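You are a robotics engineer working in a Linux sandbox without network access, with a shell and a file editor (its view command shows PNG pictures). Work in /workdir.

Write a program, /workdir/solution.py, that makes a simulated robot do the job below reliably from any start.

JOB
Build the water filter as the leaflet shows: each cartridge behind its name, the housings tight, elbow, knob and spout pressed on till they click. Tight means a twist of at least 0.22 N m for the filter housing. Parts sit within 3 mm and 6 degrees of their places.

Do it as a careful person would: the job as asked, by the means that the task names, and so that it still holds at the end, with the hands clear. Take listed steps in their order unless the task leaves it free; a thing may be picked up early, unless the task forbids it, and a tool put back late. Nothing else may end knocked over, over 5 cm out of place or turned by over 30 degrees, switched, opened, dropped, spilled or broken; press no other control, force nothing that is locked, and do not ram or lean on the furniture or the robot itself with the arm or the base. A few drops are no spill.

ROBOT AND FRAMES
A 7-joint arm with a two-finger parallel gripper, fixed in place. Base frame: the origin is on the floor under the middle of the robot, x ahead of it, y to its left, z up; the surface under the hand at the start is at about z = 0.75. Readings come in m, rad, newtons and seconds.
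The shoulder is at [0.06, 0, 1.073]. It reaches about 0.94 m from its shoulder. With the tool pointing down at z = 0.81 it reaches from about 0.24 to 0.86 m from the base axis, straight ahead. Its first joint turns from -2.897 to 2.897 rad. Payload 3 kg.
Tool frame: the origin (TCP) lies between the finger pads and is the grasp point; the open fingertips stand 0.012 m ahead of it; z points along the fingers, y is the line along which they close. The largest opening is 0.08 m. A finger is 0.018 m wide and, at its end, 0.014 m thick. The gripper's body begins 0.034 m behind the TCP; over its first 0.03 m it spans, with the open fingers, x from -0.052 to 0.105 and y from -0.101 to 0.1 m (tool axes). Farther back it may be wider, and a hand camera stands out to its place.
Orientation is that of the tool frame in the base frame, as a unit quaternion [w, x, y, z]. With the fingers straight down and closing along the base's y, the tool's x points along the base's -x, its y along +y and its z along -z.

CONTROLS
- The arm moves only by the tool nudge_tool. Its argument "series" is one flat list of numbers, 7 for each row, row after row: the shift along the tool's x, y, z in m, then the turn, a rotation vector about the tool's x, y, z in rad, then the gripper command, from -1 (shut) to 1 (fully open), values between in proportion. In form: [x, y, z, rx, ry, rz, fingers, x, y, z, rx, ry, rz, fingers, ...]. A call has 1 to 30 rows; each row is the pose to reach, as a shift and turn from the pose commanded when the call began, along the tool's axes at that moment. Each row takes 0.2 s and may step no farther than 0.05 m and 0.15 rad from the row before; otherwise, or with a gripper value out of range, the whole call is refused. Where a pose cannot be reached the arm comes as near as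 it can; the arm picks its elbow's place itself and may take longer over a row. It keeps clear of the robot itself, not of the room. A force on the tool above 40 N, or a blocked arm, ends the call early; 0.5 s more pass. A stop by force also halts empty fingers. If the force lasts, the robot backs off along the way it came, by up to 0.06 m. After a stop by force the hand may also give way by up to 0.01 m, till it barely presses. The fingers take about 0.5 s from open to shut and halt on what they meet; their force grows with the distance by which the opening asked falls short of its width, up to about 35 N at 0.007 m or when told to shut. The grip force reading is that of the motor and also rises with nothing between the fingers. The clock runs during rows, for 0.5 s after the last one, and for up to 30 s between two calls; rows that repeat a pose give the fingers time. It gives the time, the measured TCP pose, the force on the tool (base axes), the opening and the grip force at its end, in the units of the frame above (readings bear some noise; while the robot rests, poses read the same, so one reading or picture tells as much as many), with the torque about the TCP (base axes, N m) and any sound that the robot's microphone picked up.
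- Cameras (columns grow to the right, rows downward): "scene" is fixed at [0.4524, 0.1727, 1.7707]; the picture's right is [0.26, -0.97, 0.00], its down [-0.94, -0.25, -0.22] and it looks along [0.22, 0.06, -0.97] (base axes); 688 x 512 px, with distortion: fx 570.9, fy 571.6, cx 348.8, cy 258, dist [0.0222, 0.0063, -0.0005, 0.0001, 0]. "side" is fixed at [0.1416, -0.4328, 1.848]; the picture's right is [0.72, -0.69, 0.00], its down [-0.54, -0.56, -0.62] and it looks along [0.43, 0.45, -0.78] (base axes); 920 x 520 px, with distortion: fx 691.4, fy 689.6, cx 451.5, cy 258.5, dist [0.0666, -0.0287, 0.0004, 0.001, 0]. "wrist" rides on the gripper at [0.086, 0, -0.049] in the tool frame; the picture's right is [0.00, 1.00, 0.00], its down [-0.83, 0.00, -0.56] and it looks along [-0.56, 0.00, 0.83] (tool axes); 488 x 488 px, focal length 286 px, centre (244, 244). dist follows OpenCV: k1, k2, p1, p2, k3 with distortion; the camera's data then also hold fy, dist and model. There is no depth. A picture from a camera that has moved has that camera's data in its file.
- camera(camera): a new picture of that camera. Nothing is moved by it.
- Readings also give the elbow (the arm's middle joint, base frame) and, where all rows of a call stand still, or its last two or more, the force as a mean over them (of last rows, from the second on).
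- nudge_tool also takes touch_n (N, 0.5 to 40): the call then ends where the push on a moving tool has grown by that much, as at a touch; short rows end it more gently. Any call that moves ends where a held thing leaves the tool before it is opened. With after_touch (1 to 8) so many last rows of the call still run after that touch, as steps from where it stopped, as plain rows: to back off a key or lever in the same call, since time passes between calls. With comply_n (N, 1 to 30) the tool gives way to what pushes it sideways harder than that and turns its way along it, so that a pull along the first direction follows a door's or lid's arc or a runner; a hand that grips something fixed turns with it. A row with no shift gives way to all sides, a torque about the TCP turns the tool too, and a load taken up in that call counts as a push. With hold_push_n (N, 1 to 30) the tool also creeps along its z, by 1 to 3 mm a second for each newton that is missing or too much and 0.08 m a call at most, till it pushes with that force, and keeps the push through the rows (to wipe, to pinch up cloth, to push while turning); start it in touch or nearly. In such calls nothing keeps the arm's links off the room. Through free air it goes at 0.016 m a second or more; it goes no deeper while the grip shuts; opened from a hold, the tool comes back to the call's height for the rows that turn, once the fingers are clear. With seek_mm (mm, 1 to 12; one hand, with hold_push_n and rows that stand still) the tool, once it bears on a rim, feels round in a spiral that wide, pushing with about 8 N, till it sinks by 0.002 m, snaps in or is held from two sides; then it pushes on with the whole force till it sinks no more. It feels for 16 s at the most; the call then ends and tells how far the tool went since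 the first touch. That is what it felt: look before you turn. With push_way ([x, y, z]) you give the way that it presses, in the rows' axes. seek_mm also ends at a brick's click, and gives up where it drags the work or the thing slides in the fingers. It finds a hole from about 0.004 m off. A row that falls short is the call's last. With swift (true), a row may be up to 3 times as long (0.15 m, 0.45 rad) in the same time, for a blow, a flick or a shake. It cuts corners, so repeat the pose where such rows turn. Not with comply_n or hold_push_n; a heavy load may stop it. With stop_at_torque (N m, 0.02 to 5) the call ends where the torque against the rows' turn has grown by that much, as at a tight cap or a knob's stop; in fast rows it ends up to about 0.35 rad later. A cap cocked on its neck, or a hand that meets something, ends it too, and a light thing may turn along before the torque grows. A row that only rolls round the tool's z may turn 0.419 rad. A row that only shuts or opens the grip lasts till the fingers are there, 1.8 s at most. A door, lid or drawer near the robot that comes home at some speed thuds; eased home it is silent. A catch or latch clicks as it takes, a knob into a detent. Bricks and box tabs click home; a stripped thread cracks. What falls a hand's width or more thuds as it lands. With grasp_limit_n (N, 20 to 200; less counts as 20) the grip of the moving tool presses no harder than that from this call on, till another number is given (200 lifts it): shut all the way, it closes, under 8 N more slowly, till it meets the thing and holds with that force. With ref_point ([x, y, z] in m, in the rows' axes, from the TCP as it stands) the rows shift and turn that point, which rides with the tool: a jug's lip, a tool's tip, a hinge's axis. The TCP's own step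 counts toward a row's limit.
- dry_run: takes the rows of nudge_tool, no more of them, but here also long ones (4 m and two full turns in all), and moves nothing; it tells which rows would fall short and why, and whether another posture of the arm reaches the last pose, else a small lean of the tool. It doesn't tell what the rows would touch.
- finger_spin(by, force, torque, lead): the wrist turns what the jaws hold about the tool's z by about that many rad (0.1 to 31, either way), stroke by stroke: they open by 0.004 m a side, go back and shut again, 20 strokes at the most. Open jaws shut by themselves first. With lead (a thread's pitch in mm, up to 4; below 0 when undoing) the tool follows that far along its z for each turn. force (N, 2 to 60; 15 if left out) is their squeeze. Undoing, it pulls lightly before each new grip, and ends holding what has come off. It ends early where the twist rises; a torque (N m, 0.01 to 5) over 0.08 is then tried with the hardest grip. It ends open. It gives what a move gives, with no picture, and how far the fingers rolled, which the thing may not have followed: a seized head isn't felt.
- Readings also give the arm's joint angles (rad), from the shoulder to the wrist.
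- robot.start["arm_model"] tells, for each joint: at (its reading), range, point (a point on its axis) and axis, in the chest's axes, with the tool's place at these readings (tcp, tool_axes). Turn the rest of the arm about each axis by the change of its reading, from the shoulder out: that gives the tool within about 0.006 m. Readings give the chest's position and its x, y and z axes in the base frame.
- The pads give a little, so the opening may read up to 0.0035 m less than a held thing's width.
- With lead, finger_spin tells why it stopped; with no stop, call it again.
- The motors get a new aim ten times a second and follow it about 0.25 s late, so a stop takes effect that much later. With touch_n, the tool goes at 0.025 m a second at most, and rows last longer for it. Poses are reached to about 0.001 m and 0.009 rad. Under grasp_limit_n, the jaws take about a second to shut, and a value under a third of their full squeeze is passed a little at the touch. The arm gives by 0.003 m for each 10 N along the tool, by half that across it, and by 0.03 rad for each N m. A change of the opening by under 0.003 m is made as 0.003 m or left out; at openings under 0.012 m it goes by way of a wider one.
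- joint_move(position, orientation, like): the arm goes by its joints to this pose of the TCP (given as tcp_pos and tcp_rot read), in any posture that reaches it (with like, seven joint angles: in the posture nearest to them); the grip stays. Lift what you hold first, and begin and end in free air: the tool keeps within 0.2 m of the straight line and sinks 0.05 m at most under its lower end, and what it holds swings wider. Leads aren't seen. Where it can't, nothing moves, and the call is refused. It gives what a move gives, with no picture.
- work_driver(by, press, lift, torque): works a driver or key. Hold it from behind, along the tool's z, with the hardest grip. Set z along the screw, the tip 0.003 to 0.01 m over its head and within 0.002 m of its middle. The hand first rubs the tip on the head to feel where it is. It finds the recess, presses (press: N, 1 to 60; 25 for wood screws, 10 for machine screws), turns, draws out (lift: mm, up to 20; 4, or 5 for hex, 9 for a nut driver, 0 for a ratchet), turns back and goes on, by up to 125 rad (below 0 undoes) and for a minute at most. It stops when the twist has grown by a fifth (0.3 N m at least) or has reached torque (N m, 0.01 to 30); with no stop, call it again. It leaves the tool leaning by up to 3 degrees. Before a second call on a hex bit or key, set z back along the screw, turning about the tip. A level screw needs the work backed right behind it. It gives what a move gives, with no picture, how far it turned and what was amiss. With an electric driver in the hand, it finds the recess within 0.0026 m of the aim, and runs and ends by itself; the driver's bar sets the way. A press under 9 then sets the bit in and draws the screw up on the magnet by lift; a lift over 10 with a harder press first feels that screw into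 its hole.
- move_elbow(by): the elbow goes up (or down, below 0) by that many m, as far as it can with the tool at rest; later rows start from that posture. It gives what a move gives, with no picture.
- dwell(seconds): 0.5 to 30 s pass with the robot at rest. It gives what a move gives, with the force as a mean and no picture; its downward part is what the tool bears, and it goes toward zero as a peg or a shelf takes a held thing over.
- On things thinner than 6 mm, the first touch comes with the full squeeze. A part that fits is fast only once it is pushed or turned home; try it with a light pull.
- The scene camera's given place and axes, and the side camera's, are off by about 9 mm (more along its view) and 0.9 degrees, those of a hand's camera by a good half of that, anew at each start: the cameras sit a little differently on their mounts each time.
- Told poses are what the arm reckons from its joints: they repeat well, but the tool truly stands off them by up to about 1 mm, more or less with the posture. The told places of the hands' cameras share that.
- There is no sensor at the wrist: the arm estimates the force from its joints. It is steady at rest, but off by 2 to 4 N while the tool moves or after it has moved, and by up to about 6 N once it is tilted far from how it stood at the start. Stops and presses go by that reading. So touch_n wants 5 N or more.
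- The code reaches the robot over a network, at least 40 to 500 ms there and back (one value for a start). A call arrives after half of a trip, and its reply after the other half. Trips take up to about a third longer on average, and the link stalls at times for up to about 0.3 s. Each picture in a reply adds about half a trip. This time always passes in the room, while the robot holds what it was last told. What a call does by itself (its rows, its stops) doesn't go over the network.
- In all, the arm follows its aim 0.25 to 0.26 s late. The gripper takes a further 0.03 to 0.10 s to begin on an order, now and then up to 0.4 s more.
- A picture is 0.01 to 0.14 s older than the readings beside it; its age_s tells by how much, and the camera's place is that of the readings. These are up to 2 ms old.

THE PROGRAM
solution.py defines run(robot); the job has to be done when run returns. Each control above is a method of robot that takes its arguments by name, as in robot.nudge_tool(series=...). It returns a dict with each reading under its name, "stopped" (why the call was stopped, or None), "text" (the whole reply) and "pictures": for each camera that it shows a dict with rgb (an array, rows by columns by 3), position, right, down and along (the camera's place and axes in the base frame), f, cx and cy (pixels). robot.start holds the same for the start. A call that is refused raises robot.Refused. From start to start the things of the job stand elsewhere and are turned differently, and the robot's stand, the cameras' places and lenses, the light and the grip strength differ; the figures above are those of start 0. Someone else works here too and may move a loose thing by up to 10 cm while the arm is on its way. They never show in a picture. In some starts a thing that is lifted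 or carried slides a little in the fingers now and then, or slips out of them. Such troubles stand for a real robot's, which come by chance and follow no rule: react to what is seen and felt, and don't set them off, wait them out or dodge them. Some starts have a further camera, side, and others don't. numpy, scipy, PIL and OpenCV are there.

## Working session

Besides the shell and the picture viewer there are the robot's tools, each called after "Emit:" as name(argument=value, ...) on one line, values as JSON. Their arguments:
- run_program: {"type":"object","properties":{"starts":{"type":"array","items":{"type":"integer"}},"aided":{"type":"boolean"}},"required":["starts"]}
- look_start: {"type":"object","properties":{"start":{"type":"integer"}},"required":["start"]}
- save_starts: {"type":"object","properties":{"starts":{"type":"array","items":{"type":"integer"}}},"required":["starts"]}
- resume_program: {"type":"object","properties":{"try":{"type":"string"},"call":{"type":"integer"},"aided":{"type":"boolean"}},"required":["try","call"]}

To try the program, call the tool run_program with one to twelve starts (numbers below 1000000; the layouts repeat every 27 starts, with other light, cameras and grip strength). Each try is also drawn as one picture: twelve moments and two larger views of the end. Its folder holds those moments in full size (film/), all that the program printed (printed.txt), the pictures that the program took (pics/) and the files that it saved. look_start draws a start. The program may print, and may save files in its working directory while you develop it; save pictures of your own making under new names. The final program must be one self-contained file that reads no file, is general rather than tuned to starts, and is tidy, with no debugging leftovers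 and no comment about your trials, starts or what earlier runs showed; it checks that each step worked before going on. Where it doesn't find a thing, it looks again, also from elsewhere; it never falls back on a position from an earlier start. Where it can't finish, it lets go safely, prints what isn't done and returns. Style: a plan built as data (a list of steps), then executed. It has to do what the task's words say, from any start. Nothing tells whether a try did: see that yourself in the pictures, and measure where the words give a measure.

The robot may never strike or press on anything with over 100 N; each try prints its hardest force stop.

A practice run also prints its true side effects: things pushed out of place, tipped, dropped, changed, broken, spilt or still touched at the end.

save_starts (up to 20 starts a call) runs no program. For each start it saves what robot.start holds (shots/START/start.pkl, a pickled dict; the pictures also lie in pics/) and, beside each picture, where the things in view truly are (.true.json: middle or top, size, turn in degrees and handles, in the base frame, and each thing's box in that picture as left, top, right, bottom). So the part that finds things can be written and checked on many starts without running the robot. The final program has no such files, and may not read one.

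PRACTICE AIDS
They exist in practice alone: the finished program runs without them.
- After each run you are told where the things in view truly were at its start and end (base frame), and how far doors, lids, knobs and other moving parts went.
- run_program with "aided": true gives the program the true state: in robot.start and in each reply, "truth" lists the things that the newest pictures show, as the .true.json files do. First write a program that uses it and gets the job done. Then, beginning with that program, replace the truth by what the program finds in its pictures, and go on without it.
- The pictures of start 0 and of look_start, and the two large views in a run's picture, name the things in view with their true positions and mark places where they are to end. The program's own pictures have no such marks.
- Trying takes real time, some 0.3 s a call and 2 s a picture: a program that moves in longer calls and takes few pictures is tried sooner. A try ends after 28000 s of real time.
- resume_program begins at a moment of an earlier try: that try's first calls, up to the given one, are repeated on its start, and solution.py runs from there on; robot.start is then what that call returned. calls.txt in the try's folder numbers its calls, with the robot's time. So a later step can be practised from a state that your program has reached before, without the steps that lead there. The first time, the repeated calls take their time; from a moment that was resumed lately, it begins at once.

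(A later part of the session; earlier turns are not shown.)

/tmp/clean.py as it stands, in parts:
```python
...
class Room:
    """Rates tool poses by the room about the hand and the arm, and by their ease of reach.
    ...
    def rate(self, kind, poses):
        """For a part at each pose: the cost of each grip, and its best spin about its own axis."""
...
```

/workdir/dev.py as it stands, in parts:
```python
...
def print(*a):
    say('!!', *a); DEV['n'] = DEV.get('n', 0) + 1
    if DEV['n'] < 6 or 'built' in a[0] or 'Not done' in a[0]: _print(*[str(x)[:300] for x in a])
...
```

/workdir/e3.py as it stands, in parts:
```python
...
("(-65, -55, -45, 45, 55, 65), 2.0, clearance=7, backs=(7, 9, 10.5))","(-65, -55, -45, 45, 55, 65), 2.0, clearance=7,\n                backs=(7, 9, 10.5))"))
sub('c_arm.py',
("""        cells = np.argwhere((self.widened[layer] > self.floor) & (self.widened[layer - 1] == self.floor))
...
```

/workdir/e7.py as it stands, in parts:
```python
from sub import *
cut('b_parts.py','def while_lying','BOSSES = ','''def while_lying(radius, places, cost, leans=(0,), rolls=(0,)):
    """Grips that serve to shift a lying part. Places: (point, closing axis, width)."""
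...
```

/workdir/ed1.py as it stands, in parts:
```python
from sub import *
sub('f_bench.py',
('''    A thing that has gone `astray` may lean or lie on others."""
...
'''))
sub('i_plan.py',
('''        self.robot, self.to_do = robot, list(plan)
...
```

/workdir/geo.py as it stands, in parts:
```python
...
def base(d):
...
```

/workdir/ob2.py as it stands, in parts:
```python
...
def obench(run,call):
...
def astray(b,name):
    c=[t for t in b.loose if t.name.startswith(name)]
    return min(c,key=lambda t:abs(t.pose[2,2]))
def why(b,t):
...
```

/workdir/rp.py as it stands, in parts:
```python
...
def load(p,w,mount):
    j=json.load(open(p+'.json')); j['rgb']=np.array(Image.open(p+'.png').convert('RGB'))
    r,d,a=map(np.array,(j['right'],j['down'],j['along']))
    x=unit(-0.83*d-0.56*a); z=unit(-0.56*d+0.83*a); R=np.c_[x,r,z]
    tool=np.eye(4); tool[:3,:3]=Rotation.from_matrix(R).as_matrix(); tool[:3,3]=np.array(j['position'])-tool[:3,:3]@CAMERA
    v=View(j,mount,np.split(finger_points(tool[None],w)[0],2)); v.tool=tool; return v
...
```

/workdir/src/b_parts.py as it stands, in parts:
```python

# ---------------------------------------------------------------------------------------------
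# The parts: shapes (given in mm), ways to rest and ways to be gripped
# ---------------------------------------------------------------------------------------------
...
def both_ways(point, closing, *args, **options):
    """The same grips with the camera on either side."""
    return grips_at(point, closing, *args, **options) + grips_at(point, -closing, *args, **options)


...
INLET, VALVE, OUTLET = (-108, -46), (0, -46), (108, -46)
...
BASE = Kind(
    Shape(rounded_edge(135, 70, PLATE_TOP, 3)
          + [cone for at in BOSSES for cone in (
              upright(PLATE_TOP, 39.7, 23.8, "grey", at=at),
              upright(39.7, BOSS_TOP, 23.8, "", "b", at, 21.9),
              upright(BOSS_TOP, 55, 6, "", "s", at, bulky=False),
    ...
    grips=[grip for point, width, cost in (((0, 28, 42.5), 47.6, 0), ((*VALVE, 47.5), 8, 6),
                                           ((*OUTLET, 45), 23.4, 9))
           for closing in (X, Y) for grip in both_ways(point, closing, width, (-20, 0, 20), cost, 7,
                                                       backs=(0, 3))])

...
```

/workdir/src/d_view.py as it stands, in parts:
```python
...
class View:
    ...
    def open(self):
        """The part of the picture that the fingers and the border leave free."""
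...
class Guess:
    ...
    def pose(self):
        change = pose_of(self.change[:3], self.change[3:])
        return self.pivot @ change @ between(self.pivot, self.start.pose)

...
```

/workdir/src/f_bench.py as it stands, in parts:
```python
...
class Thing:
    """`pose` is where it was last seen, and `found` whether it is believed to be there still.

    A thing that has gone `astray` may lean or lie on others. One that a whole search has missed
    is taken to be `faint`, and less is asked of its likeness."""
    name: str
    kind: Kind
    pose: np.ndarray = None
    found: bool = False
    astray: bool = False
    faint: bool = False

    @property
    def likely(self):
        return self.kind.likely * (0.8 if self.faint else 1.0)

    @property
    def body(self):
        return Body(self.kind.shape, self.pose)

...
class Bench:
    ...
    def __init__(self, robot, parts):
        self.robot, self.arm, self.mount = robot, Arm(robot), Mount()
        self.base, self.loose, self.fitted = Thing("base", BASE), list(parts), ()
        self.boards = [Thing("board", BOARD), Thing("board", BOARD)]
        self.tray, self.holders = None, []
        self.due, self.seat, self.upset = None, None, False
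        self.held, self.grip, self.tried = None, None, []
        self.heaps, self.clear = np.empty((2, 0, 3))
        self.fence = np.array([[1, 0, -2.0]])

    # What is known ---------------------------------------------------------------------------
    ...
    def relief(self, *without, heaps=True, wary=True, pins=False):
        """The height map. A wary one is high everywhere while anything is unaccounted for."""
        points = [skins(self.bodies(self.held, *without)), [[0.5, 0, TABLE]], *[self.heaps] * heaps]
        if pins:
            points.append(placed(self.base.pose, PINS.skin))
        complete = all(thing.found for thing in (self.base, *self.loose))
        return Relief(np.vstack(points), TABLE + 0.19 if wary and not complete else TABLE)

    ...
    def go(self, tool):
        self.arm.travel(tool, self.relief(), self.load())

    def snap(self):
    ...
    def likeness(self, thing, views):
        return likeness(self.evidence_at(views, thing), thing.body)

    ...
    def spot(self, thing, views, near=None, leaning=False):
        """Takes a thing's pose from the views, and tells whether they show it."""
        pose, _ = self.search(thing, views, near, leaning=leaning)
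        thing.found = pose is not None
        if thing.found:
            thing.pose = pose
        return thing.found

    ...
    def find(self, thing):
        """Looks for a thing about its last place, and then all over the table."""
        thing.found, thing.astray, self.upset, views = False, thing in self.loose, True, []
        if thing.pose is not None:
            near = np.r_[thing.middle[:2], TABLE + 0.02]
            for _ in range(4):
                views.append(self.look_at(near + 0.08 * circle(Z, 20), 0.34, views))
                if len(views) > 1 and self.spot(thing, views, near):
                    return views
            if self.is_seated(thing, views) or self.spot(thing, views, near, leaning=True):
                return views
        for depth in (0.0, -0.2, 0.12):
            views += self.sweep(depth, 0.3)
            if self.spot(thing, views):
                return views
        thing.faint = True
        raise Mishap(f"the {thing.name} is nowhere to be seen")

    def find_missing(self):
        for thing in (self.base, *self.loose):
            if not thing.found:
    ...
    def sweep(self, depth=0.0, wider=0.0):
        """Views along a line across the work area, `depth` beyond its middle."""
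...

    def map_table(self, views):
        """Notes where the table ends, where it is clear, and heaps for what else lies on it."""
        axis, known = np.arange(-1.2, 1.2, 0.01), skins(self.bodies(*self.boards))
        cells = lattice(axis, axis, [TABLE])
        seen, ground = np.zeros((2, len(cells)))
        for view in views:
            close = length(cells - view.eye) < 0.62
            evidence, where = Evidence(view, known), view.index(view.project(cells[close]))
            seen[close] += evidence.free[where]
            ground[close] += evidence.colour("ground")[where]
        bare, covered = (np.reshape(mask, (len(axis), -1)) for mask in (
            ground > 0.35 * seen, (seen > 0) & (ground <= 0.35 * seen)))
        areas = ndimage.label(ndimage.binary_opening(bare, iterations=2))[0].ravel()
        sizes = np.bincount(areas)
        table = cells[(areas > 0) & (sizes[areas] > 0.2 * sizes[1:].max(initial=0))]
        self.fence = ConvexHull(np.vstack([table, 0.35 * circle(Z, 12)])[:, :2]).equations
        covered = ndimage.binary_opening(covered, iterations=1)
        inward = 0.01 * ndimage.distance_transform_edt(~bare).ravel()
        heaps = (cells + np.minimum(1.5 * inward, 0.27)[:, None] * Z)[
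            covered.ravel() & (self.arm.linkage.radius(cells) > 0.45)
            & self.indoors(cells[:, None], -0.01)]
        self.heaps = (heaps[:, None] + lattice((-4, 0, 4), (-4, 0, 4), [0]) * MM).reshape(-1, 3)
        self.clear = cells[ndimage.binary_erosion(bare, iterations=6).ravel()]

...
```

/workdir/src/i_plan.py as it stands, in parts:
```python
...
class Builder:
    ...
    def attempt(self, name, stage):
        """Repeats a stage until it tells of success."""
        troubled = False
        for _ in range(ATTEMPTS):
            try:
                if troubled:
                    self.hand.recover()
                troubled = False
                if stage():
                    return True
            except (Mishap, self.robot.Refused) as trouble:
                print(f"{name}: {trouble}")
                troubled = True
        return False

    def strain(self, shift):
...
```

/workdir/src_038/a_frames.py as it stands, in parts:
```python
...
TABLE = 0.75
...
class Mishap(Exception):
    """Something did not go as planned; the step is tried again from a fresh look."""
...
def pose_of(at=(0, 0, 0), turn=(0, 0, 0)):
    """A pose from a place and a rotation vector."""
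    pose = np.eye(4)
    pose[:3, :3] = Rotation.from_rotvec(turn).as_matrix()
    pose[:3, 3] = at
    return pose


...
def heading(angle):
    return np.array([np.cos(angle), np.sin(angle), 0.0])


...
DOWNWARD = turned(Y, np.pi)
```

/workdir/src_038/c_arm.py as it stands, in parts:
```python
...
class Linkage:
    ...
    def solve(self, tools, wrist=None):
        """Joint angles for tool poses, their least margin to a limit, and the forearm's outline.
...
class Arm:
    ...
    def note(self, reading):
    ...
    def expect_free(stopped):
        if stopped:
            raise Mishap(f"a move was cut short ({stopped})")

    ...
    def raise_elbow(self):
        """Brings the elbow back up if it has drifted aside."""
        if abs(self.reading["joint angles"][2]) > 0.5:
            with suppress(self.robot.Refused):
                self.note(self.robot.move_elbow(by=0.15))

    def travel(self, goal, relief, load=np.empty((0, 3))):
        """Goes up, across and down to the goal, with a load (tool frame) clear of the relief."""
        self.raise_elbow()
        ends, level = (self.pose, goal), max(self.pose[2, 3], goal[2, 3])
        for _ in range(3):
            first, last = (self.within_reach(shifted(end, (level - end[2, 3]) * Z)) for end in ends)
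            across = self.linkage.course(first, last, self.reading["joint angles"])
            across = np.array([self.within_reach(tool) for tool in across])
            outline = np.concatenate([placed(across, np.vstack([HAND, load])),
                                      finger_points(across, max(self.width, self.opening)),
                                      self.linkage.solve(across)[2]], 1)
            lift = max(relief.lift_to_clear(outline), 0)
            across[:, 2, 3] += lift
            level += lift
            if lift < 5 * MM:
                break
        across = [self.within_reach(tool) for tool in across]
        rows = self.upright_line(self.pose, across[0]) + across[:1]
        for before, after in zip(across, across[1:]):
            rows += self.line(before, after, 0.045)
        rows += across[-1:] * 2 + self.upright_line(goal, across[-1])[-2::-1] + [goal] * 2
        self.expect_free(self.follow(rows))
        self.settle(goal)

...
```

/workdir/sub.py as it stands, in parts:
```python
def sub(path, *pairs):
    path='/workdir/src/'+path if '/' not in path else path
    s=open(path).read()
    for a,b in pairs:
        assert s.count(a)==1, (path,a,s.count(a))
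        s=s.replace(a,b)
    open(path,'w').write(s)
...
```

```bash
cd /workdir; cat src/*.py > solution.py; for n in 122 110; do echo == $n; awk '/INJECT/{p=1} p' runs/040_start$n/trace.txt | grep -v "nudge_tool" | cut -c1-170 | head -70; done
```

```text
== 122
[353] INJECT drop housing [518.9, -293.7, 1070.2]
[355] !! housing: the part slipped (injected)
[357]   FIND housing
[364]   spot housing True 2 err[0.7, 2.2, 1.0] z0.741 t90
[364]   strain [0.0, 0.0, 0.0] 200.0
[364]   strain [-28.2, 74.9, 0.0] 3.0
[368]   stayed base True 0.69 err[-0.1, 2.0, 1.2]
[368] !! housing: there is no way to grip the base
[369]   strain [0.0, 0.0, 0.0] 200.0
[369]   strain [-28.1, 74.9, 0.0] 3.0
[375]   stayed base True 0.69 err[-0.1, 2.1, 1.3]
[375] !! housing: there is no way to grip the base
[376]   strain [0.0, 0.0, 0.0] 200.0
[376]   strain [-28.1, 74.9, 0.0] 3.0
[382]   stayed base True 0.68 err[-0.1, 2.0, 1.2]
[382] !! housing: there is no way to grip the base
[383]   strain [0.0, 0.0, 0.0] 200.0
[383]   strain [-28.1, 74.9, 0.0] 3.0
[388]   stayed base True 0.68 err[-0.2, 2.1, 1.1]
[388] !! housing: there is no way to grip the base
[389]   strain [0.0, 0.0, 0.0] 200.0
[389]   strain [-28.1, 74.9, 0.0] 3.0
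[393]   stayed base True 0.68 err[-0.2, 2.1, 1.3]
[393] !! housing: there is no way to grip the base
[394]   strain [0.0, 0.0, 0.0] 200.0
[394]   strain [-28.1, 74.9, 0.0] 3.0
[400]   stayed base True 0.69 err[-0.2, 2.0, 1.1]
[400] !! housing: there is no way to grip the base
[401]   strain [0.0, 0.0, 0.0] 200.0
[401]   strain [-28.1, 74.9, 0.0] 3.0
[407]   stayed base True 0.69 err[-0.3, 2.1, 1.2]
[407] !! housing: there is no way to grip the base
[408]   strain [0.0, 0.0, 0.0] 200.0
[408]   strain [-28.1, 74.9, 0.0] 3.0
[414]   stayed base True 0.69 err[-0.2, 2.1, 1.2]
[414] !! housing: there is no way to grip the base
[415]   strain [0.0, 0.0, 0.0] 200.0
[415]   strain [-28.1, 74.9, 0.0] 3.0
[420]   stayed base True 0.69 err[-0.0, 2.1, 0.9]
[420] !! housing: there is no way to grip the base
[421]   strain [0.0, 0.0, 0.0] 200.0
[421]   strain [-28.1, 74.9, 0.0] 3.0
[425]   stayed base True 0.70 err[-0.2, 2.0, 0.7]
[425] !! housing: there is no way to grip the base
[426]   strain [0.0, 0.0, 0.0] 200.0
[426]   strain [-28.1, 74.9, 0.0] 3.0
[432]   stayed base True 0.70 err[-0.2, 2.2, 1.0]
[432] !! housing: there is no way to grip the base
[433]   strain [0.0, 0.0, 0.0] 200.0
[433]   strain [-28.1, 74.9, 0.0] 3.0
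[437]   stayed base True 0.69 err[-0.1, 2.2, 1.2]
[437] !! housing: there is no way to grip the base
[438]   strain [0.0, 0.0, 0.0] 200.0
[438]   strain [-28.1, 74.9, 0.0] 3.0
[443]   stayed base True 0.68 err[-0.3, 2.0, 1.2]
[443] !! housing: there is no way to grip the base
[444]   strain [0.0, 0.0, 0.0] 200.0
[444]   strain [-28.1, 74.9, 0.0] 3.0
[449]   stayed base True 0.69 err[-0.2, 2.0, 0.9]
[449] !! housing: there is no way to grip the base
[450]   strain [0.0, 0.0, 0.0] 200.0
[450]   strain [-28.1, 74.9, 0.0] 3.0
[455]   stayed base True 0.69 err[-0.4, 2.2, 0.9]
[455] !! housing: there is no way to grip the base
[456] !! Not done: housing, housing, elbow, knob, spout
[456] END cpu 253 rss 358
== 110
[347] INJECT drop housing [674.7, 173.8, 1069.9]
[349] !! housing: the part slipped (injected)
[351]   FIND housing
[352]     move_elbow {'by': 0.15} z=1.0951 F [1.5, 1.1, -1.1] w 0.0 out of reach, approached as far as the arm can: row 1
[355]     move_elbow {'by': 0.15} z=1.0396 F [1.8, 1.9, 0.6] w 0.0 out of reach, approached as far as the arm can: row 1
[358]   spot housing False 2 err[50.4, 263.6, 186.5] z0.758 t0
[358]   MISSED housing
[359]     move_elbow {'by': 0.15} z=1.0231 F [2.0, 1.0, 0.2] w 0.0 out of reach, approached as far as the arm can: row 1
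[362]   spot housing False 3 err[50.4, 263.6, 186.5] z0.758 t0
[362]   MISSED housing
[363]     move_elbow {'by': 0.15} z=1.0377 F [0.8, 3.8, 1.1] w 0.0 out of reach, approached as far as the arm can: row 1
[366]   spot housing False 4 err[50.4, 263.6, 186.5] z0.758 t0
[366]   MISSED housing
[366]   seated? housing False 4 [0.31] err[50.4, 263.6, 186.5] z0.758 t0
[366]   spot housing False 4 err[50.4, 263.6, 186.5] z0.758 t0
[366]   MISSED housing
[367]     move_elbow {'by': 0.15} z=1.0081 F [2.6, 1.4, 1.3] w 0.0 out of reach, approached as far as the arm can: row 1
[370] !! housing: a move was cut short (out of reach)
[371]   FIND housing
[372]     move_elbow {'by': 0.15} z=1.0688 F [1.8, 2.2, 1.1] w 0.0 out of reach, approached as far as the arm can: row 1
[379]   spot housing False 2 err[50.4, 263.6, 186.5] z0.758 t0
[379]   MISSED housing
[380]     move_elbow {'by': 0.15} z=1.0344 F [1.7, 3.0, -0.4] w 0.0 out of reach, approached as far as the arm can: row 1
[382]   spot housing False 3 err[50.4, 263.6, 186.5] z0.758 t0
[382]   MISSED housing
[383]     move_elbow {'by': 0.15} z=1.0084 F [0.4, 2.9, 0.2] w 0.0 out of reach, approached as far as the arm can: row 1
[386]   spot housing False 4 err[50.4, 263.6, 186.5] z0.758 t0
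[386]   MISSED housing
[386]   seated? housing False 4 [0.32] err[50.4, 263.6, 186.5] z0.758 t0
[386]   spot housing False 4 err[50.4, 263.6, 186.5] z0.758 t0
[386]   MISSED housing
[387]     move_elbow {'by': 0.15} z=1.0197 F [3.4, 2.2, 0.2] w 0.0 out of reach, approached as far as the arm can: row 1
[388] !! housing: a move was cut short (out of reach)
[389]   FIND housing
[390]     move_elbow {'by': 0.15} z=1.0664 F [0.8, 1.4, 0.7] w 0.0 out of reach, approached as far as the arm can: row 1
[397]   spot housing False 2 err[50.4, 263.6, 186.5] z0.758 t0
[397]   MISSED housing
[398]     move_elbow {'by': 0.15} z=1.0346 F [2.5, 2.7, -0.2] w 0.0 out of reach, approached as far as the arm can: row 1
[400]   spot housing False 3 err[50.4, 263.6, 186.5] z0.758 t0
[400]   MISSED housing
[401]     move_elbow {'by': 0.15} z=1.0089 F [1.8, 2.1, 0.4] w 0.0 out of reach, approached as far as the arm can: row 1
[405]   spot housing False 4 err[50.4, 263.6, 186.5] z0.758 t0
[405]   MISSED housing
[405]   seated? housing False 4 [0.3] err[50.4, 263.6, 186.5] z0.758 t0
[405]   spot housing False 4 err[50.4, 263.6, 186.5] z0.758 t0
[405]   MISSED housing
[406]     move_elbow {'by': 0.15} z=1.0189 F [1.8, 1.9, -0.4] w 0.0 out of reach, approached as far as the arm can: row 1
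[407] !! housing: a move was cut short (out of reach)
[408]   FIND housing
[409]     move_elbow {'by': 0.15} z=1.0663 F [1.3, 1.3, 0.1] w 0.0 out of reach, approached as far as the arm can: row 1
[416]   spot housing False 2 err[50.4, 263.6, 186.5] z0.758 t0
[416]   MISSED housing
[417]     move_elbow {'by': 0.15} z=1.0346 F [2.0, 3.0, -1.7] w 0.0 out of reach, approached as far as the arm can: row 1
[419]   spot housing False 3 err[50.4, 263.6, 186.5] z0.758 t0
[419]   MISSED housing
[420]     move_elbow {'by': 0.15} z=1.0089 F [2.0, 4.2, -0.6] w 0.0 out of reach, approached as far as the arm can: row 1
[424]   spot housing False 4 err[50.4, 263.6, 186.5] z0.758 t0
[424]   MISSED housing
[424]   seated? housing False 4 [0.32] err[50.4, 263.6, 186.5] z0.758 t0
[424]   spot housing False 4 err[50.4, 263.6, 186.5] z0.758 t0
[424]   MISSED housing
[425]     move_elbow {'by': 0.15} z=1.0199 F [2.3, 2.4, -0.9] w 0.0 out of reach, approached as far as the arm can: row 1
[427] !! housing: a move was cut short (out of reach)
[428]   FIND housing
[429]     move_elbow {'by': 0.15} z=1.0676 F [2.2, 3.2, -0.8] w 0.0 out of reach, approached as far as the arm can: row 1
[436]   spot housing False 2 err[50.4, 263.6, 186.5] z0.758 t0
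[436]   MISSED housing
[437]     move_elbow {'by': 0.15} z=1.0335 F [1.9, 1.6, -0.1] w 0.0 out of reach, approached as far as the arm can: row 1
[440]   spot housing False 3 err[50.4, 263.6, 186.5] z0.758 t0
[440]   MISSED housing
```

```bash
cd /workdir; for n in 133; do echo == $n; awk '/INJECT/{p=1} p' runs/040_start$n/trace.txt | grep -v "nudge_tool" | cut -c1-170 | head -40; done; for n in 114 120 129; do echo == $n; awk '/INJECT/{p=1} p' runs/040_start$n/trace.txt | grep -E "REOPEN|STEP|inspect|FIND|!!|INJ" | cut -c1-150 | head -24; done
```

```text
== 133
[326] INJECT drop housing [647.8, -5.0, 1068.3]
[328] !! housing: the part slipped (injected)
[330]   FIND housing
[337]   spot housing False 2 err[-129.9, 22.8, 160.8] z0.782 t0
[337]   MISSED housing
[340]   spot housing False 3 err[-129.9, 22.8, 160.8] z0.782 t0
[340]   MISSED housing
[344]   spot housing False 4 err[-129.9, 22.8, 160.8] z0.782 t0
[344]   MISSED housing
[344]   seated? housing False 4 [0.33] err[-129.9, 22.8, 160.8] z0.782 t0
[344]   spot housing False 4 err[-129.9, 22.8, 160.8] z0.782 t0
[344]   MISSED housing
[345]     move_elbow {'by': 0.15} z=1.0081 F [-0.8, 0.7, 1.5] w 0.0 out of reach, approached as far as the arm can: row 1
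[363]   spot housing False 10 err[-129.9, 22.8, 160.8] z0.782 t0
[363]   MISSED housing
[375]   spot housing False 14 err[-129.9, 22.8, 160.8] z0.782 t0
[375]   MISSED housing
[395]   spot housing False 21 err[-129.9, 22.8, 160.8] z0.782 t0
[395]   MISSED housing
[395] !! housing: the housing is nowhere to be seen
[396]   FIND housing
[402]   spot housing False 2 err[-129.9, 22.8, 160.8] z0.782 t0
[402]   MISSED housing
[405]   spot housing False 3 err[-129.9, 22.8, 160.8] z0.782 t0
[405]   MISSED housing
[409]   spot housing False 4 err[-129.9, 22.8, 160.8] z0.782 t0
[409]   MISSED housing
[409]   seated? housing False 4 [0.33] err[-129.9, 22.8, 160.8] z0.782 t0
[409]   spot housing False 4 err[-129.9, 22.8, 160.8] z0.782 t0
[409]   MISSED housing
[410]     move_elbow {'by': 0.15} z=1.0084 F [-0.9, -1.7, 2.9] w 0.0 out of reach, approached as far as the arm can: row 1
[430]   spot housing False 10 err[-129.9, 22.8, 160.8] z0.782 t0
[430]   MISSED housing
[440]   spot housing False 14 err[-129.9, 22.8, 160.8] z0.782 t0
[440]   MISSED housing
[460]   spot housing False 21 err[-129.9, 22.8, 160.8] z0.782 t0
[460]   MISSED housing
[460] !! housing: the housing is nowhere to be seen
[461]   FIND housing
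[468]   spot housing False 2 err[-129.9, 22.8, 160.8] z0.782 t0
== 114
[280] INJECT drop housing [751.1, 89.5, 1069.5]
[282] !! housing: the part slipped (injected)
[284]   FIND housing
[290] REOPEN ['sediment cartridge', 'carbon cartridge', 'mineral cartridge', 'housing', 'housing', 'housing', 'elbow', 'knob', 'spout']
[296]   inspect sediment cartridge [0.6, -1.2] 1.3 sup [0.53] err[-0.8, -0.1, 0.2] z0.792 t0
[296] STEP carbon cartridge t=618 cpu 102 rss 345
[301]   inspect carbon cartridge [0.9, -1.7] 1.0 sup [0.67] err[-1.3, -0.0, -0.8] z0.792 t0
[301] STEP mineral cartridge t=630 cpu 103 rss 345
[305]   inspect mineral cartridge [0.5, -0.4] 0.2 sup [0.66] err[-0.3, 0.3, -0.0] z0.792 t0
[305] STEP housing t=640 cpu 104 rss 345
[351]   inspect housing [0.4, 0.9] 0.4 sup [0.6] err[-0.2, -0.4, 0.1] z0.782 t0
[351] STEP housing t=809 cpu 111 rss 345
[394]   inspect housing [0.8, -0.3] 0.5 sup [0.59] err[-0.9, -0.2, 0.2] z0.782 t0
[394] STEP housing t=988 cpu 116 rss 345
[437]   inspect housing [0.6, -0.6] 0.3 sup [0.6] err[-0.5, 0.6, 0.5] z0.782 t0
[437] STEP elbow t=1157 cpu 121 rss 345
[474]   inspect elbow [1.2, -0.9] 2.4 sup [0.55] err[-0.7, 0.4, 0.2] z0.78 t0 y-22.0
[474] STEP knob t=1230 cpu 125 rss 345
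[510]   inspect knob [0.4, -1.2] 1.0 sup [0.69] err[-0.4, 0.5, -0.9] z0.784 t0
[510] STEP spout t=1295 cpu 128 rss 345
[550]   inspect spout [0.3, -1.9] 1.0 sup [0.5] err[-0.2, 0.4, -1.2] z0.78 t0 y-23.0
[551] !! The water filter is built.
== 120
[293] INJECT drop housing [603.9, 99.1, 1070.6]
[295] !! housing: the part slipped (injected)
[297]   FIND housing
[330] REOPEN ['sediment cartridge', 'carbon cartridge', 'mineral cartridge', 'housing', 'housing', 'housing', 'elbow', 'knob', 'spout']
[336]   inspect sediment cartridge [2.3, -0.3] 0.1 sup [0.44] err[-2.2, 0.1, 1.4] z0.792 t0
[336] STEP carbon cartridge t=705 cpu 116 rss 351
[343]   inspect carbon cartridge [0.7, -1.4] 0.4 sup [0.61] err[-0.6, 0.8, -0.8] z0.792 t0
[343] STEP mineral cartridge t=720 cpu 117 rss 351
[348]   inspect mineral cartridge [0.8, -0.3] 0.3 sup [0.62] err[-1.0, 0.3, -0.2] z0.792 t0
[348] STEP housing t=729 cpu 118 rss 351
[400]   inspect housing [0.3, 0.0] 0.3 sup [0.55] err[-0.8, 1.2, -0.4] z0.782 t0
[400] STEP housing t=928 cpu 127 rss 351
[439]   inspect housing [0.7, -0.6] 0.4 sup [0.56] err[-0.7, 0.4, 0.0] z0.782 t0
[439] STEP housing t=1091 cpu 133 rss 351
[481]   inspect housing [1.0, -1.2] 0.2 sup [0.55] err[-0.4, 0.2, -0.1] z0.782 t0
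[481] STEP elbow t=1255 cpu 138 rss 351
[520]   inspect elbow [0.3, -0.1] 2.0 sup [0.66] err[-0.5, 0.9, 0.4] z0.78 t0 y92.0
[520] STEP knob t=1333 cpu 142 rss 351
[526] !! knob: it is not where it was seen
[527]   FIND knob
[534] REOPEN ['knob', 'spout']
[572]   inspect knob [0.6, -1.3] 1.0 sup [0.61] err[-1.0, 0.4, -1.3] z0.784 t0
[572] STEP spout t=1432 cpu 149 rss 351
[592] !! spout: it has slid in the fingers
== 129
[275] INJECT drop housing [594.5, 11.6, 1070.1]
[277] !! housing: the part slipped (injected)
[279]   FIND housing
[283] REOPEN ['sediment cartridge', 'carbon cartridge', 'mineral cartridge', 'housing', 'housing', 'housing', 'elbow', 'knob', 'spout']
[288]   inspect sediment cartridge [1.2, -0.9] 1.1 sup [0.56] err[0.8, 1.0, -0.3] z0.792 t0
[288] STEP carbon cartridge t=660 cpu 99 rss 350
[293]   inspect carbon cartridge [0.1, -1.0] 0.5 sup [0.76] err[-0.0, 1.2, -0.6] z0.792 t0
[293] STEP mineral cartridge t=671 cpu 100 rss 350
[299]   inspect mineral cartridge [0.4, -0.8] 0.5 sup [0.76] err[-0.2, 1.0, -0.4] z0.792 t0
[299] STEP housing t=684 cpu 101 rss 350
[369]   inspect housing [1.0, 1.2] 0.7 sup [0.64] err[0.3, 2.0, -0.2] z0.782 t0
[369] STEP housing t=931 cpu 118 rss 350
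[410]   inspect housing [0.6, 0.4] 0.3 sup [0.68] err[-0.5, 0.9, 0.8] z0.782 t0
[410] STEP housing t=1103 cpu 124 rss 350
[450]   inspect housing [0.8, -0.3] 0.3 sup [0.71] err[0.1, 1.8, 0.7] z0.782 t0
[450] STEP elbow t=1278 cpu 129 rss 350
[518]   inspect elbow [1.0, -0.5] 6.4 sup [0.55] err[-0.7, 1.2, -0.4] z0.78 t0 y178.0
[553]   inspect elbow [0.9, -0.7] 2.9 sup [0.76] err[0.1, 1.5, -0.4] z0.78 t0 y-179.0
[553] STEP knob t=1516 cpu 148 rss 350
[589]   inspect knob [0.1, -0.6] 0.6 sup [0.77] err[-0.2, 2.0, -0.6] z0.784 t0
[589] STEP spout t=1597 cpu 152 rss 350
[626]   inspect spout [0.6, -1.4] 0.7 sup [0.68] err[0.7, 0.8, -0.7] z0.78 t0 y-176.0
[627] !! The water filter is built.
```

```bash
cd /workdir; export OMP_NUM_THREADS=1; cat ob2.py; python - <<'EOF'
import pickle, numpy as np
log=pickle.load(open('runs/040_start110/log.pkl','rb'))
for c in range(366,372):
    n,k,r=log[c]
    print(c,n,len(k.get('series',[]))//7,r.get('tcp_pos'),r.get('joint angles'),[l for l in r.get('text','').split('\n') if 'reach' in l or 'allow' in l])
EOF
ls runs/040_start122/film | tail -4
```

```text
# offline bench from a traced run at a call
from dv import *
_L={}
def obench(run,call):
    d=glob.glob(f'/workdir/runs/{run}')[0]
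    if run not in _L: _L.clear(); _L[run]=(pickle.load(open(d+'/log.pkl','rb')),pickle.load(open(d+'/states.pkl','rb')))
    log,S=_L[run]
    class Fake: Refused=Exception; start=dict(log[0][2])
    Fake.start['pictures']={c:dict(p,rgb=cv2.imdecode(p['rgb'],1)) for c,p in Fake.start['pictures'].items()}
    def setup(b,s):
        T=[Thing(n,KINDS[n],p,f) for n,p,f in s['things']]
        b.base,b.boards,b.loose=T[0],T[1:3],T[3:]; b.mount.offset,b.mount.cast,b.fence=s['off'],s['cast'],s['fence']
        b.holders=s['holders']; b.tray=b.boards[s['tray']] if s['tray'] is not None else None
        for h in b.holders: b.tray.kind=replace(b.tray.kind,shape=b.tray.kind.shape.joined(HOLDER,h))
    b=Bench(Fake,[])
    first=int(re.search(r'\[(\d+)\] survey',open(d+'/trace.txt').read())[1]); s0=[s for s in S if s['call']<=first][-1]
    def view(c):
        n,k,r=log[c]; q=next(log[i][2] for i in range(c,-1,-1) if 'tcp_pos' in log[i][2])
        tool=pose_of(q['tcp_pos'],Rotation.from_quat(np.roll(q['tcp_rot'],-1)).as_rotvec()); p=dict(r['pictures']['wrist']); p['rgb']=cv2.imdecode(p['rgb'],1)
        v=View(p,b.mount,np.split(finger_points(tool[None],q['gripper_width'])[0],2)); v.tool,v.call,v.truth,v.reading=tool,c,r.get('truth'),q; return v
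    f=f'/tmp/heaps_{run}.pkl'
    if not os.path.exists(f):
        setup(b,s0); cs=[s['call'] for s in S if s['call']<=first][:-4]
        b.map_table([view(c) for c in cs]); pickle.dump((b.heaps,b.clear),open(f,'wb'))
    b.heaps,b.clear=pickle.load(open(f,'rb'))
    s=[s for s in S if s['call']<=call][-1]; setup(b,s); b.view=view; b.cams=[x['call'] for x in S]
    b.arm.note(view(s['call']).reading)
    T={}
    for c in range(s['call']+1):
        for t in log[c][2].get('truth') or []: T[t['name']]=t
    b.T=T
    for st in PLAN:
        seat=b.base.pose@st.seat; mid=placed(seat,st.kind.shape.middle[None])[0]
        if any(st.name.split()[0] in t['name'] and 'centre' in t and length(mid-t['centre'])<0.012 for c in range(s['call']+1) for t in log[c][2].get('truth') or []) and not any(t.kind is st.kind and length(t.middle-mid)<0.02 for t in b.loose):
            b.base.kind=replace(b.base.kind,shape=b.base.kind.shape.joined(st.kind.shape,st.seat))
    return b
def astray(b,name):
    c=[t for t in b.loose if t.name.startswith(name)]
    return min(c,key=lambda t:abs(t.pose[2,2]))
def why(b,t):
    room=Room(b,t,pins=True,aslant=True); kind=t.kind
    spins = SPINS if kind.round else SPINS[:1]
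    holds,_,op,_=(np.array(c)[:,None] for c in zip(*kind.grips))
    tools=(t.pose@spins@holds); op=np.broadcast_to(op,tools.shape[:2]).ravel(); tools=tools.reshape(-1,4,4)
    tilts=np.arccos(np.clip(-tools[:,2,2],-1,1)); L=b.arm.linkage
    st=np.maximum(L.stretch(tools),L.stretch(tools@BACK_OUT))
    k=tilts<68*DEG; out=[k.sum()]
    k&=abs(tools[:,2,1])<.72; out.append(k.sum())
    k&=st<L.REACH; out.append(k.sum()); tools,op=tools[k],op[k]
    if not len(tools): return out
    g=room.firm.gap; fg=g(finger_points(tools,op)); k=fg>-1.5*MM; out.append(k.sum())
    k&=g(placed(tools,HAND))>3*MM; out.append(k.sum())
    c=room.costs(tools,op); out.append(np.isfinite(c).sum()); out.append(round(c.min(),1))
    return out
def topmap(b,t,R=0.2):
    rel=b.relief(wary=False); ax=np.arange(-R,R,0.001); P=lattice(ax,ax,[0])+t.middle*[1,1,0]
    h=rel.height[rel.cells(P)].reshape(len(ax),-1)-TABLE; hf=b.relief(heaps=False,wary=False); hf=hf.height[hf.cells(P)].reshape(len(ax),-1)-TABLE
    ind=b.indoors(P[:,None],0).reshape(len(ax),-1)
    im=np.dstack([np.clip(h/0.15,0,1)**.5*255,np.clip(hf/0.15,0,1)**.5*255,80*~ind])
    return np.uint8(im)[::-1,::-1]
366 camera 0 None None []
367 move_elbow 0 [0.6236, 0.2905, 1.0081] [-2.262, -0.314, 2.815, 1.881, -0.456, 0.949, -3.018] ['out of reach, approached as far as the arm can: row 1']
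368 nudge_tool 30 [0.7052, 0.1356, 1.0637] [-2.14, -0.531, 2.272, 1.588, 0.024, 1.216, -2.354] ["joints allow a turn about the tool's z of: [4.887, -1.396]"]
369 nudge_tool 30 [0.7362, -0.2015, 1.0641] [-2.855, -1.042, 1.925, 0.93, 0.77, 1.803, -0.869] ["joints allow a turn about the tool's z of: [2.967, -2.618]"]
370 nudge_tool 8 [0.7342, -0.212, 1.0641] [-2.855, -1.222, 1.593, 0.887, 1.098, 1.937, -0.887] ['out of reach, approached as far as the arm can: row 1 (row 1: joint 1 at its end (1 is at the shoulder); short by 0.004 m and 0.017 rad)', "joints allow a turn about the tool's z of: [2.967, -2.793]"]
371 nudge_tool 5 [0.7339, -0.2115, 1.0687] [-2.859, -1.216, 1.592, 0.876, 1.096, 1.946, -0.883] ['out of reach, approached as far as the arm can: row 2 (row 2: joint 1 at its end (1 is at the shoulder); short by 0.005 m and 0.0 rad)', "joints allow a turn about the tool's z of: [2.967, -2.793]"]
08_551s.png
09_688s.png
10_1016s.png
11_1155s.png
```

View /workdir/runs/040_start122/film.png

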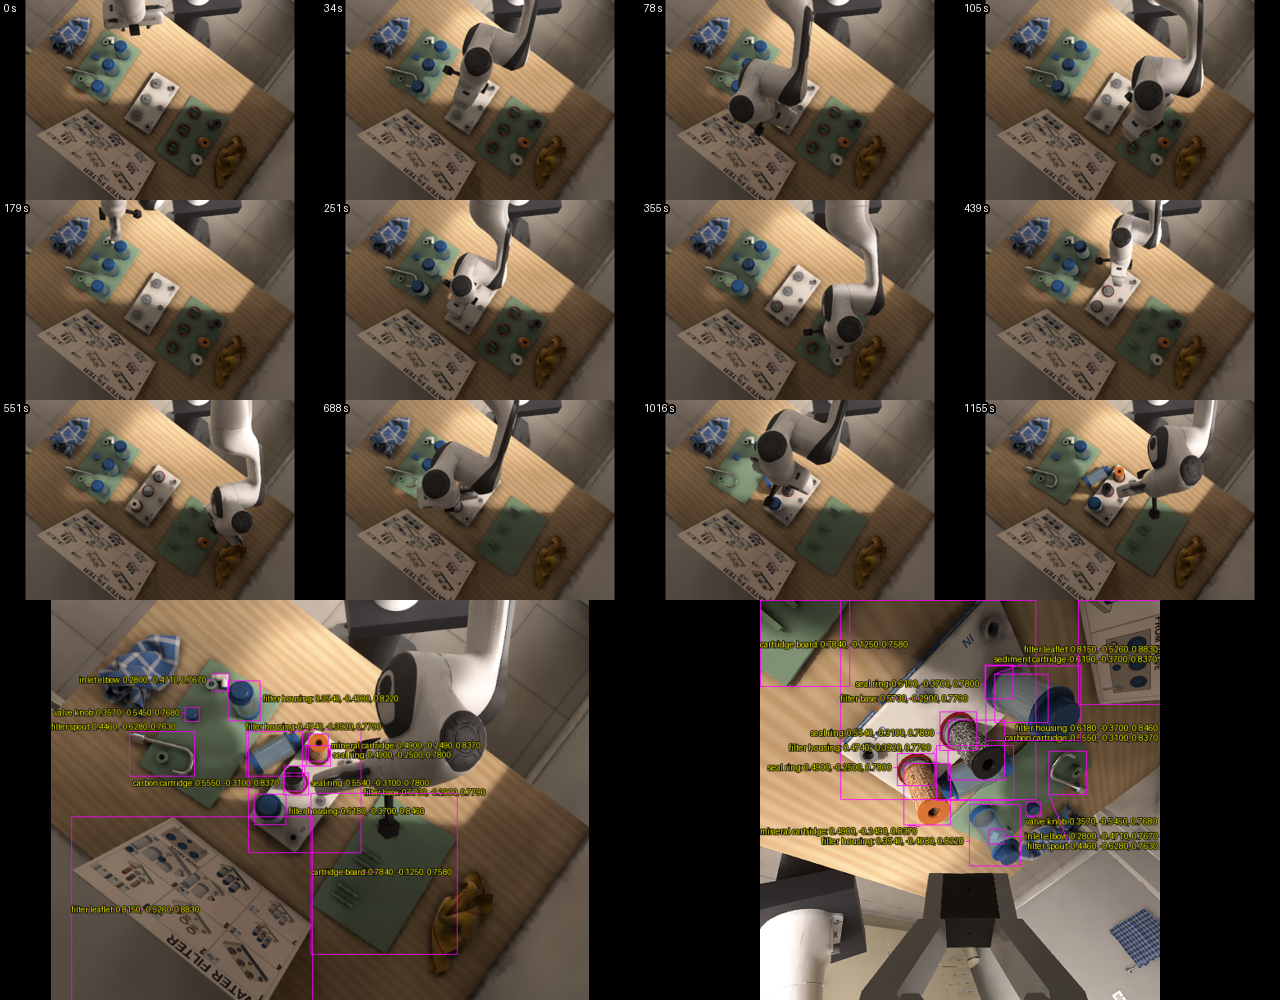

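View /workdir/runs/040_start133/film.png

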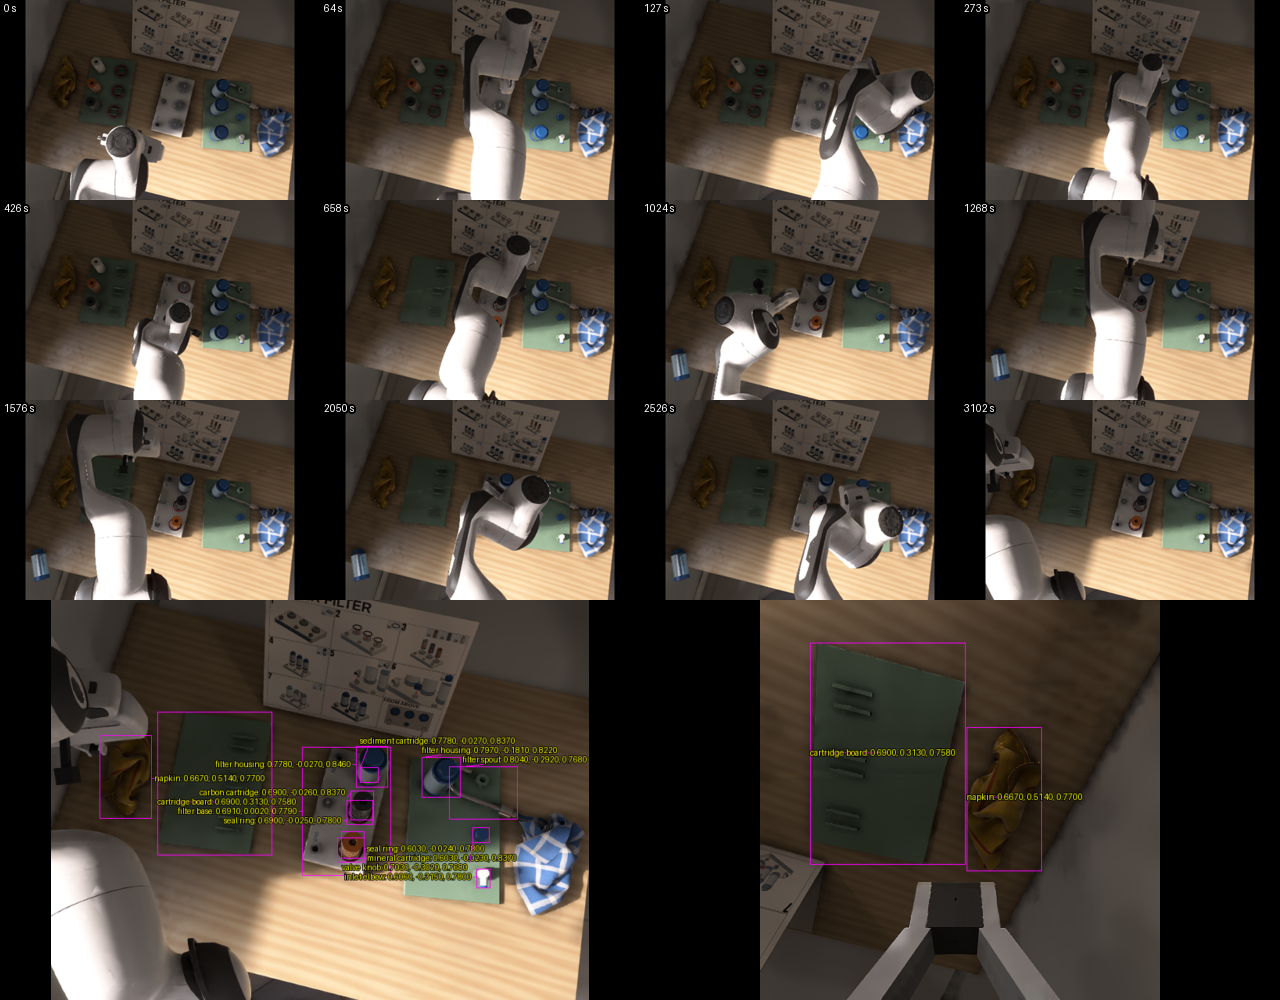

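```bash
cd /workdir; export OMP_NUM_THREADS=1; python - <<'EOF'
import pickle, numpy as np, glob
for f in sorted(glob.glob('runs/0[34]*/log.pkl')):
    log=pickle.load(open(f,'rb'))
    J=[(c,n,r['joint angles']) for c,(n,k,r) in enumerate(log) if 'joint angles' in r]
    A=np.array([j for _,_,j in J]); big=[c for c,n,j in J if abs(j[2])>1.57]
    print(f.split('/')[1],len(log),'max|j3| %.2f'%abs(A[:,2]).max(),'elbow calls',sum(n=='move_elbow' for _,n,_ in J),'flipped',len(big),big[:1],big[-1:])
    if '040_start110' in f:
        for c,n,j in J:
            if big[0]-8<c<big[0]+10: print('   ',c,n,j,log[c][2]['tcp_pos'],log[c][2]['elbow'])
EOF
for r in runs/02[036]_* runs/036_*; do echo -n "$(basename $r):$(grep -c move_elbow $r/calls.txt) "; done
```

```text
033_start108 1009 max|j3| 1.06 elbow calls 19 flipped 0 [] []
033_start113 1292 max|j3| 1.14 elbow calls 25 flipped 0 [] []
033_start117 1001 max|j3| 0.74 elbow calls 10 flipped 0 [] []
033_start123 1166 max|j3| 1.39 elbow calls 17 flipped 0 [] []
034_start113 164 max|j3| 0.72 elbow calls 3 flipped 0 [] []
035_start108 80 max|j3| 0.78 elbow calls 2 flipped 0 [] []
038_start110 1119 max|j3| 1.00 elbow calls 13 flipped 0 [] []
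038_start114 332 max|j3| 0.72 elbow calls 7 flipped 0 [] []
038_start119 1073 max|j3| 0.97 elbow calls 27 flipped 0 [] []
038_start122 1151 max|j3| 2.45 elbow calls 30 flipped 12 [628] [656]
038_start128 1362 max|j3| 0.79 elbow calls 25 flipped 0 [] []
040_start110 665 max|j3| 2.85 elbow calls 98 flipped 302 [208] [647]
    201 nudge_tool [-0.475, 0.29, 0.777, 2.585, 0.346, -0.168, -0.651] [0.5671, 0.1416, 0.8882] [0.2171, -0.0159, 1.3589]
    202 nudge_tool [-0.445, 0.316, 0.747, 2.581, 0.344, -0.19, -0.656] [0.5665, 0.1421, 0.8795] [0.2251, -0.0171, 1.3549]
    203 nudge_tool [-0.443, 0.316, 0.745, 2.581, 0.344, -0.19, -0.654] [0.5664, 0.1423, 0.8793] [0.225, -0.016, 1.354]
    204 nudge_tool [-0.433, 0.361, 0.731, 2.581, 0.332, -0.237, -0.663] [0.5655, 0.1419, 0.868] [0.236, -0.0209, 1.347]
    205 nudge_tool [-0.435, 0.361, 0.731, 2.581, 0.332, -0.237, -0.663] [0.5656, 0.1419, 0.868] [0.236, -0.0209, 1.347]
    206 nudge_tool [-0.744, 0.239, 1.014, 2.663, 0.269, -0.166, -0.593] [0.5483, 0.1314, 0.9022] [0.1941, -0.0281, 1.37]
    207 move_elbow [-0.744, 0.239, 1.014, 2.663, 0.269, -0.166, -0.593] [0.5484, 0.1317, 0.9021] [0.1941, -0.0281, 1.37]
    208 nudge_tool [-1.986, 0.072, 2.325, 2.217, -0.185, 0.983, -0.576] [0.556, 0.1529, 1.0381] [0.1291, 0.0069, 1.392]
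    209 nudge_tool [-1.986, 0.066, 2.323, 2.211, -0.18, 0.983, -0.578] [0.5567, 0.1534, 1.0384] [0.1289, 0.008, 1.3921]
    211 move_elbow [-1.986, 0.066, 2.323, 2.213, -0.18, 0.983, -0.578] [0.5566, 0.1533, 1.0384] [0.1289, 0.008, 1.3921]
    212 nudge_tool [-2.309, -0.295, 2.396, 1.847, 0.339, 1.314, -2.189] [0.6183, 0.113, 1.0296] [0.202, 0.0729, 1.3579]
    214 move_elbow [-2.309, -0.295, 2.396, 1.847, 0.339, 1.314, -2.189] [0.6183, 0.1131, 1.0297] [0.202, 0.0729, 1.3579]
    215 nudge_tool [-1.895, -0.656, 2.424, 1.482, 0.426, 1.126, -2.674] [0.6058, 0.4529, 1.0028] [0.188, 0.2121, 1.2861]
    216 nudge_tool [-1.892, -0.656, 2.421, 1.478, 0.417, 1.129, -2.677] [0.6056, 0.4528, 1.0042] [0.188, 0.2121, 1.2861]
040_start114 552 max|j3| 0.70 elbow calls 10 flipped 0 [] []
040_start120 702 max|j3| 1.13 elbow calls 17 flipped 0 [] []
040_start122 457 max|j3| 0.83 elbow calls 8 flipped 0 [] []
040_start129 628 max|j3| 0.72 elbow calls 5 flipped 0 [] []
040_start133 1275 max|j3| 0.67 elbow calls 9 flipped 0 [] []
020_start100:12 020_start102:3 020_start105:1 020_start107:17 020_start82:4 020_start92:8 020_start96:2 020_start98:5 020_start99:18 023_start108:11 023_start109:6 023_start110:14 023_start111:17 023_start112:4 023_start113:8 023_start114:10 023_start115:11 023_start116:6 026_start117:0 026_start118:5 026_start119:7 026_start120:12 026_start121:4 026_start122:16 026_start123:5 026_start124:11 026_start125:4 036_start126:12 036_start127:3 036_start128:4 036_start129:4 036_start130:10 036_start131:9 036_start132:4 036_start133:6 036_start134:16 
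```

```bash
cd /workdir; export OMP_NUM_THREADS=1; cat > ed2.py <<'EOF'
from sub import *
sub('a_frames.py',
('''# ---------------------------------------------------------------------------------------------
# Poses''','''class Impasse(Mishap):
    """A mishap that trying again will not mend."""


# ---------------------------------------------------------------------------------------------
# Poses'''))
sub('b_parts.py',
('''                                           ((*OUTLET, 45), 23.4, 9))
           for closing in (X, Y) for grip in both_ways(point, closing, width, (-20, 0, 20), cost, 7,
                                                       backs=(0, 3))])''',
'''                                           ((*OUTLET, 45), 23.4, 9), ((*INLET, 45), 23.4, 9))
           for closing in (X, Y)
           for grip in both_ways(point, closing, width, range(-40, 41, 20), cost, 7, (0, 3))])'''))
sub('c_arm.py',
('''    def travel(self, goal, relief, load=np.empty((0, 3))):
        """Goes up, across and down to the goal, with a load (tool frame) clear of the relief."""
        self.raise_elbow()
''','''    def unwind(self, relief, load):
        """Turns the upper arm back if it has flipped over, high up where it stands about plumb."""
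        if abs(self.reading["joint angles"][2]) > np.pi / 2:
            azimuth = self.linkage.azimuth(self.pose[:3, 3])
            place = np.r_[self.linkage.shoulder[:2], TABLE + 0.4] + 0.5 * heading(azimuth)
            self.travel(pose_of(place, azimuth * Z) @ DOWNWARD, relief, load)
            with suppress(self.robot.Refused):
                self.expect_free(self.note(self.robot.joint_move(
                    position=list(self.reading["tcp_pos"]),
                    orientation=list(self.reading["tcp_rot"]),
                    like=self.linkage.solve(self.pose[None])[0][0].tolist())))

    def travel(self, goal, relief, load):
        """Goes up, across and down to the goal, with a load (tool frame) clear of the relief."""
        self.raise_elbow()
'''))
sub('f_bench.py',
('''        self.arm.travel(tool, self.relief(), self.load())
''','''        relief, load = self.relief(), self.load()
        self.arm.unwind(relief, load)
        self.arm.travel(tool, relief, load)
'''),
('''    A thing that has gone `astray` may lean or lie on others. One that a whole search has missed
    is taken to be `faint`, and less is asked of its likeness."""''',
'''    A thing that has gone `astray` may lean or lie on others. After `misses` of a whole search,
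    it is sought farther afield, and less is asked of its likeness."""'''),
('    faint: bool = False\n','    misses: int = 0\n'),
('(0.8 if self.faint else 1.0)','(0.8 if self.misses > 1 else 1.0)'),
('''        for depth in (0.0, -0.2, 0.12):
            views += self.sweep(depth, 0.3)
            if self.spot(thing, views):
                return views
        thing.faint = True
        raise Mishap(f"the {thing.name} is nowhere to be seen")''',
'''        for depth in (0.0, -0.2, 0.12):
            swept = self.sweep(depth, (0.3, 0.8, 0.5)[thing.misses % 3])
            views += swept
            self.spot(thing, views)
            self.map_table(swept, afresh=False)
            if thing.found:
                return views
        thing.misses += 1
        raise (Mishap if thing.misses < 4 else Impasse)(f"the {thing.name} is nowhere to be seen")'''),
('''    def map_table(self, views):
''','''    def map_table(self, views, afresh=True):
'''),
('''        seen, ground = np.zeros((2, len(cells)))
''','''        if afresh:
            self.sightings = np.zeros((2, len(cells)))
        seen, ground = self.sightings
'''),
('''        self.fence = np.array([[1, 0, -2.0]])
''','''        self.fence, self.sightings = np.array([[1, 0, -2.0]]), None
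'''))
sub('i_plan.py',
('''                print(f"{name}: {trouble}")
''','''                print(f"{name}: {trouble}")
                if isinstance(trouble, Impasse):
                    break
'''))
EOF
python ed2.py; cat > t67.py <<'EOF'
from ob2 import *
b=obench('040_start122',368)
(c,),_=Room(b).rate(BASE,[b.base.pose])
for g,x in zip(BASE.grips,c):
    if np.isfinite(x): print(np.round(g.tool[:3,3]*1000),np.round(g.tool[:3,2],2),round(x,1),g.cost)
t=astray(b,'hous'); t.astray=True; print(why(b,t))
EOF
python t67.py
```

```text
[  0. -46.  48.] [-0.    0.64 -0.77] 14.3 6.0
[  0. -48.  50.] [-0.    0.64 -0.77] 3.6 6.36
[108. -46.  45.] [-0.    0.64 -0.77] 5.5 9.0
[108. -48.  47.] [-0.    0.64 -0.77] 3.9 9.36
[110. -46.  47.] [-0.64  0.   -0.77] 7.0 9.36
[110. -46.  47.] [-0.64  0.   -0.77] 9.6 9.36
[np.int64(574), np.int64(472), np.int64(462), np.int64(86), np.int64(0), np.int64(0), np.float64(inf)]
```

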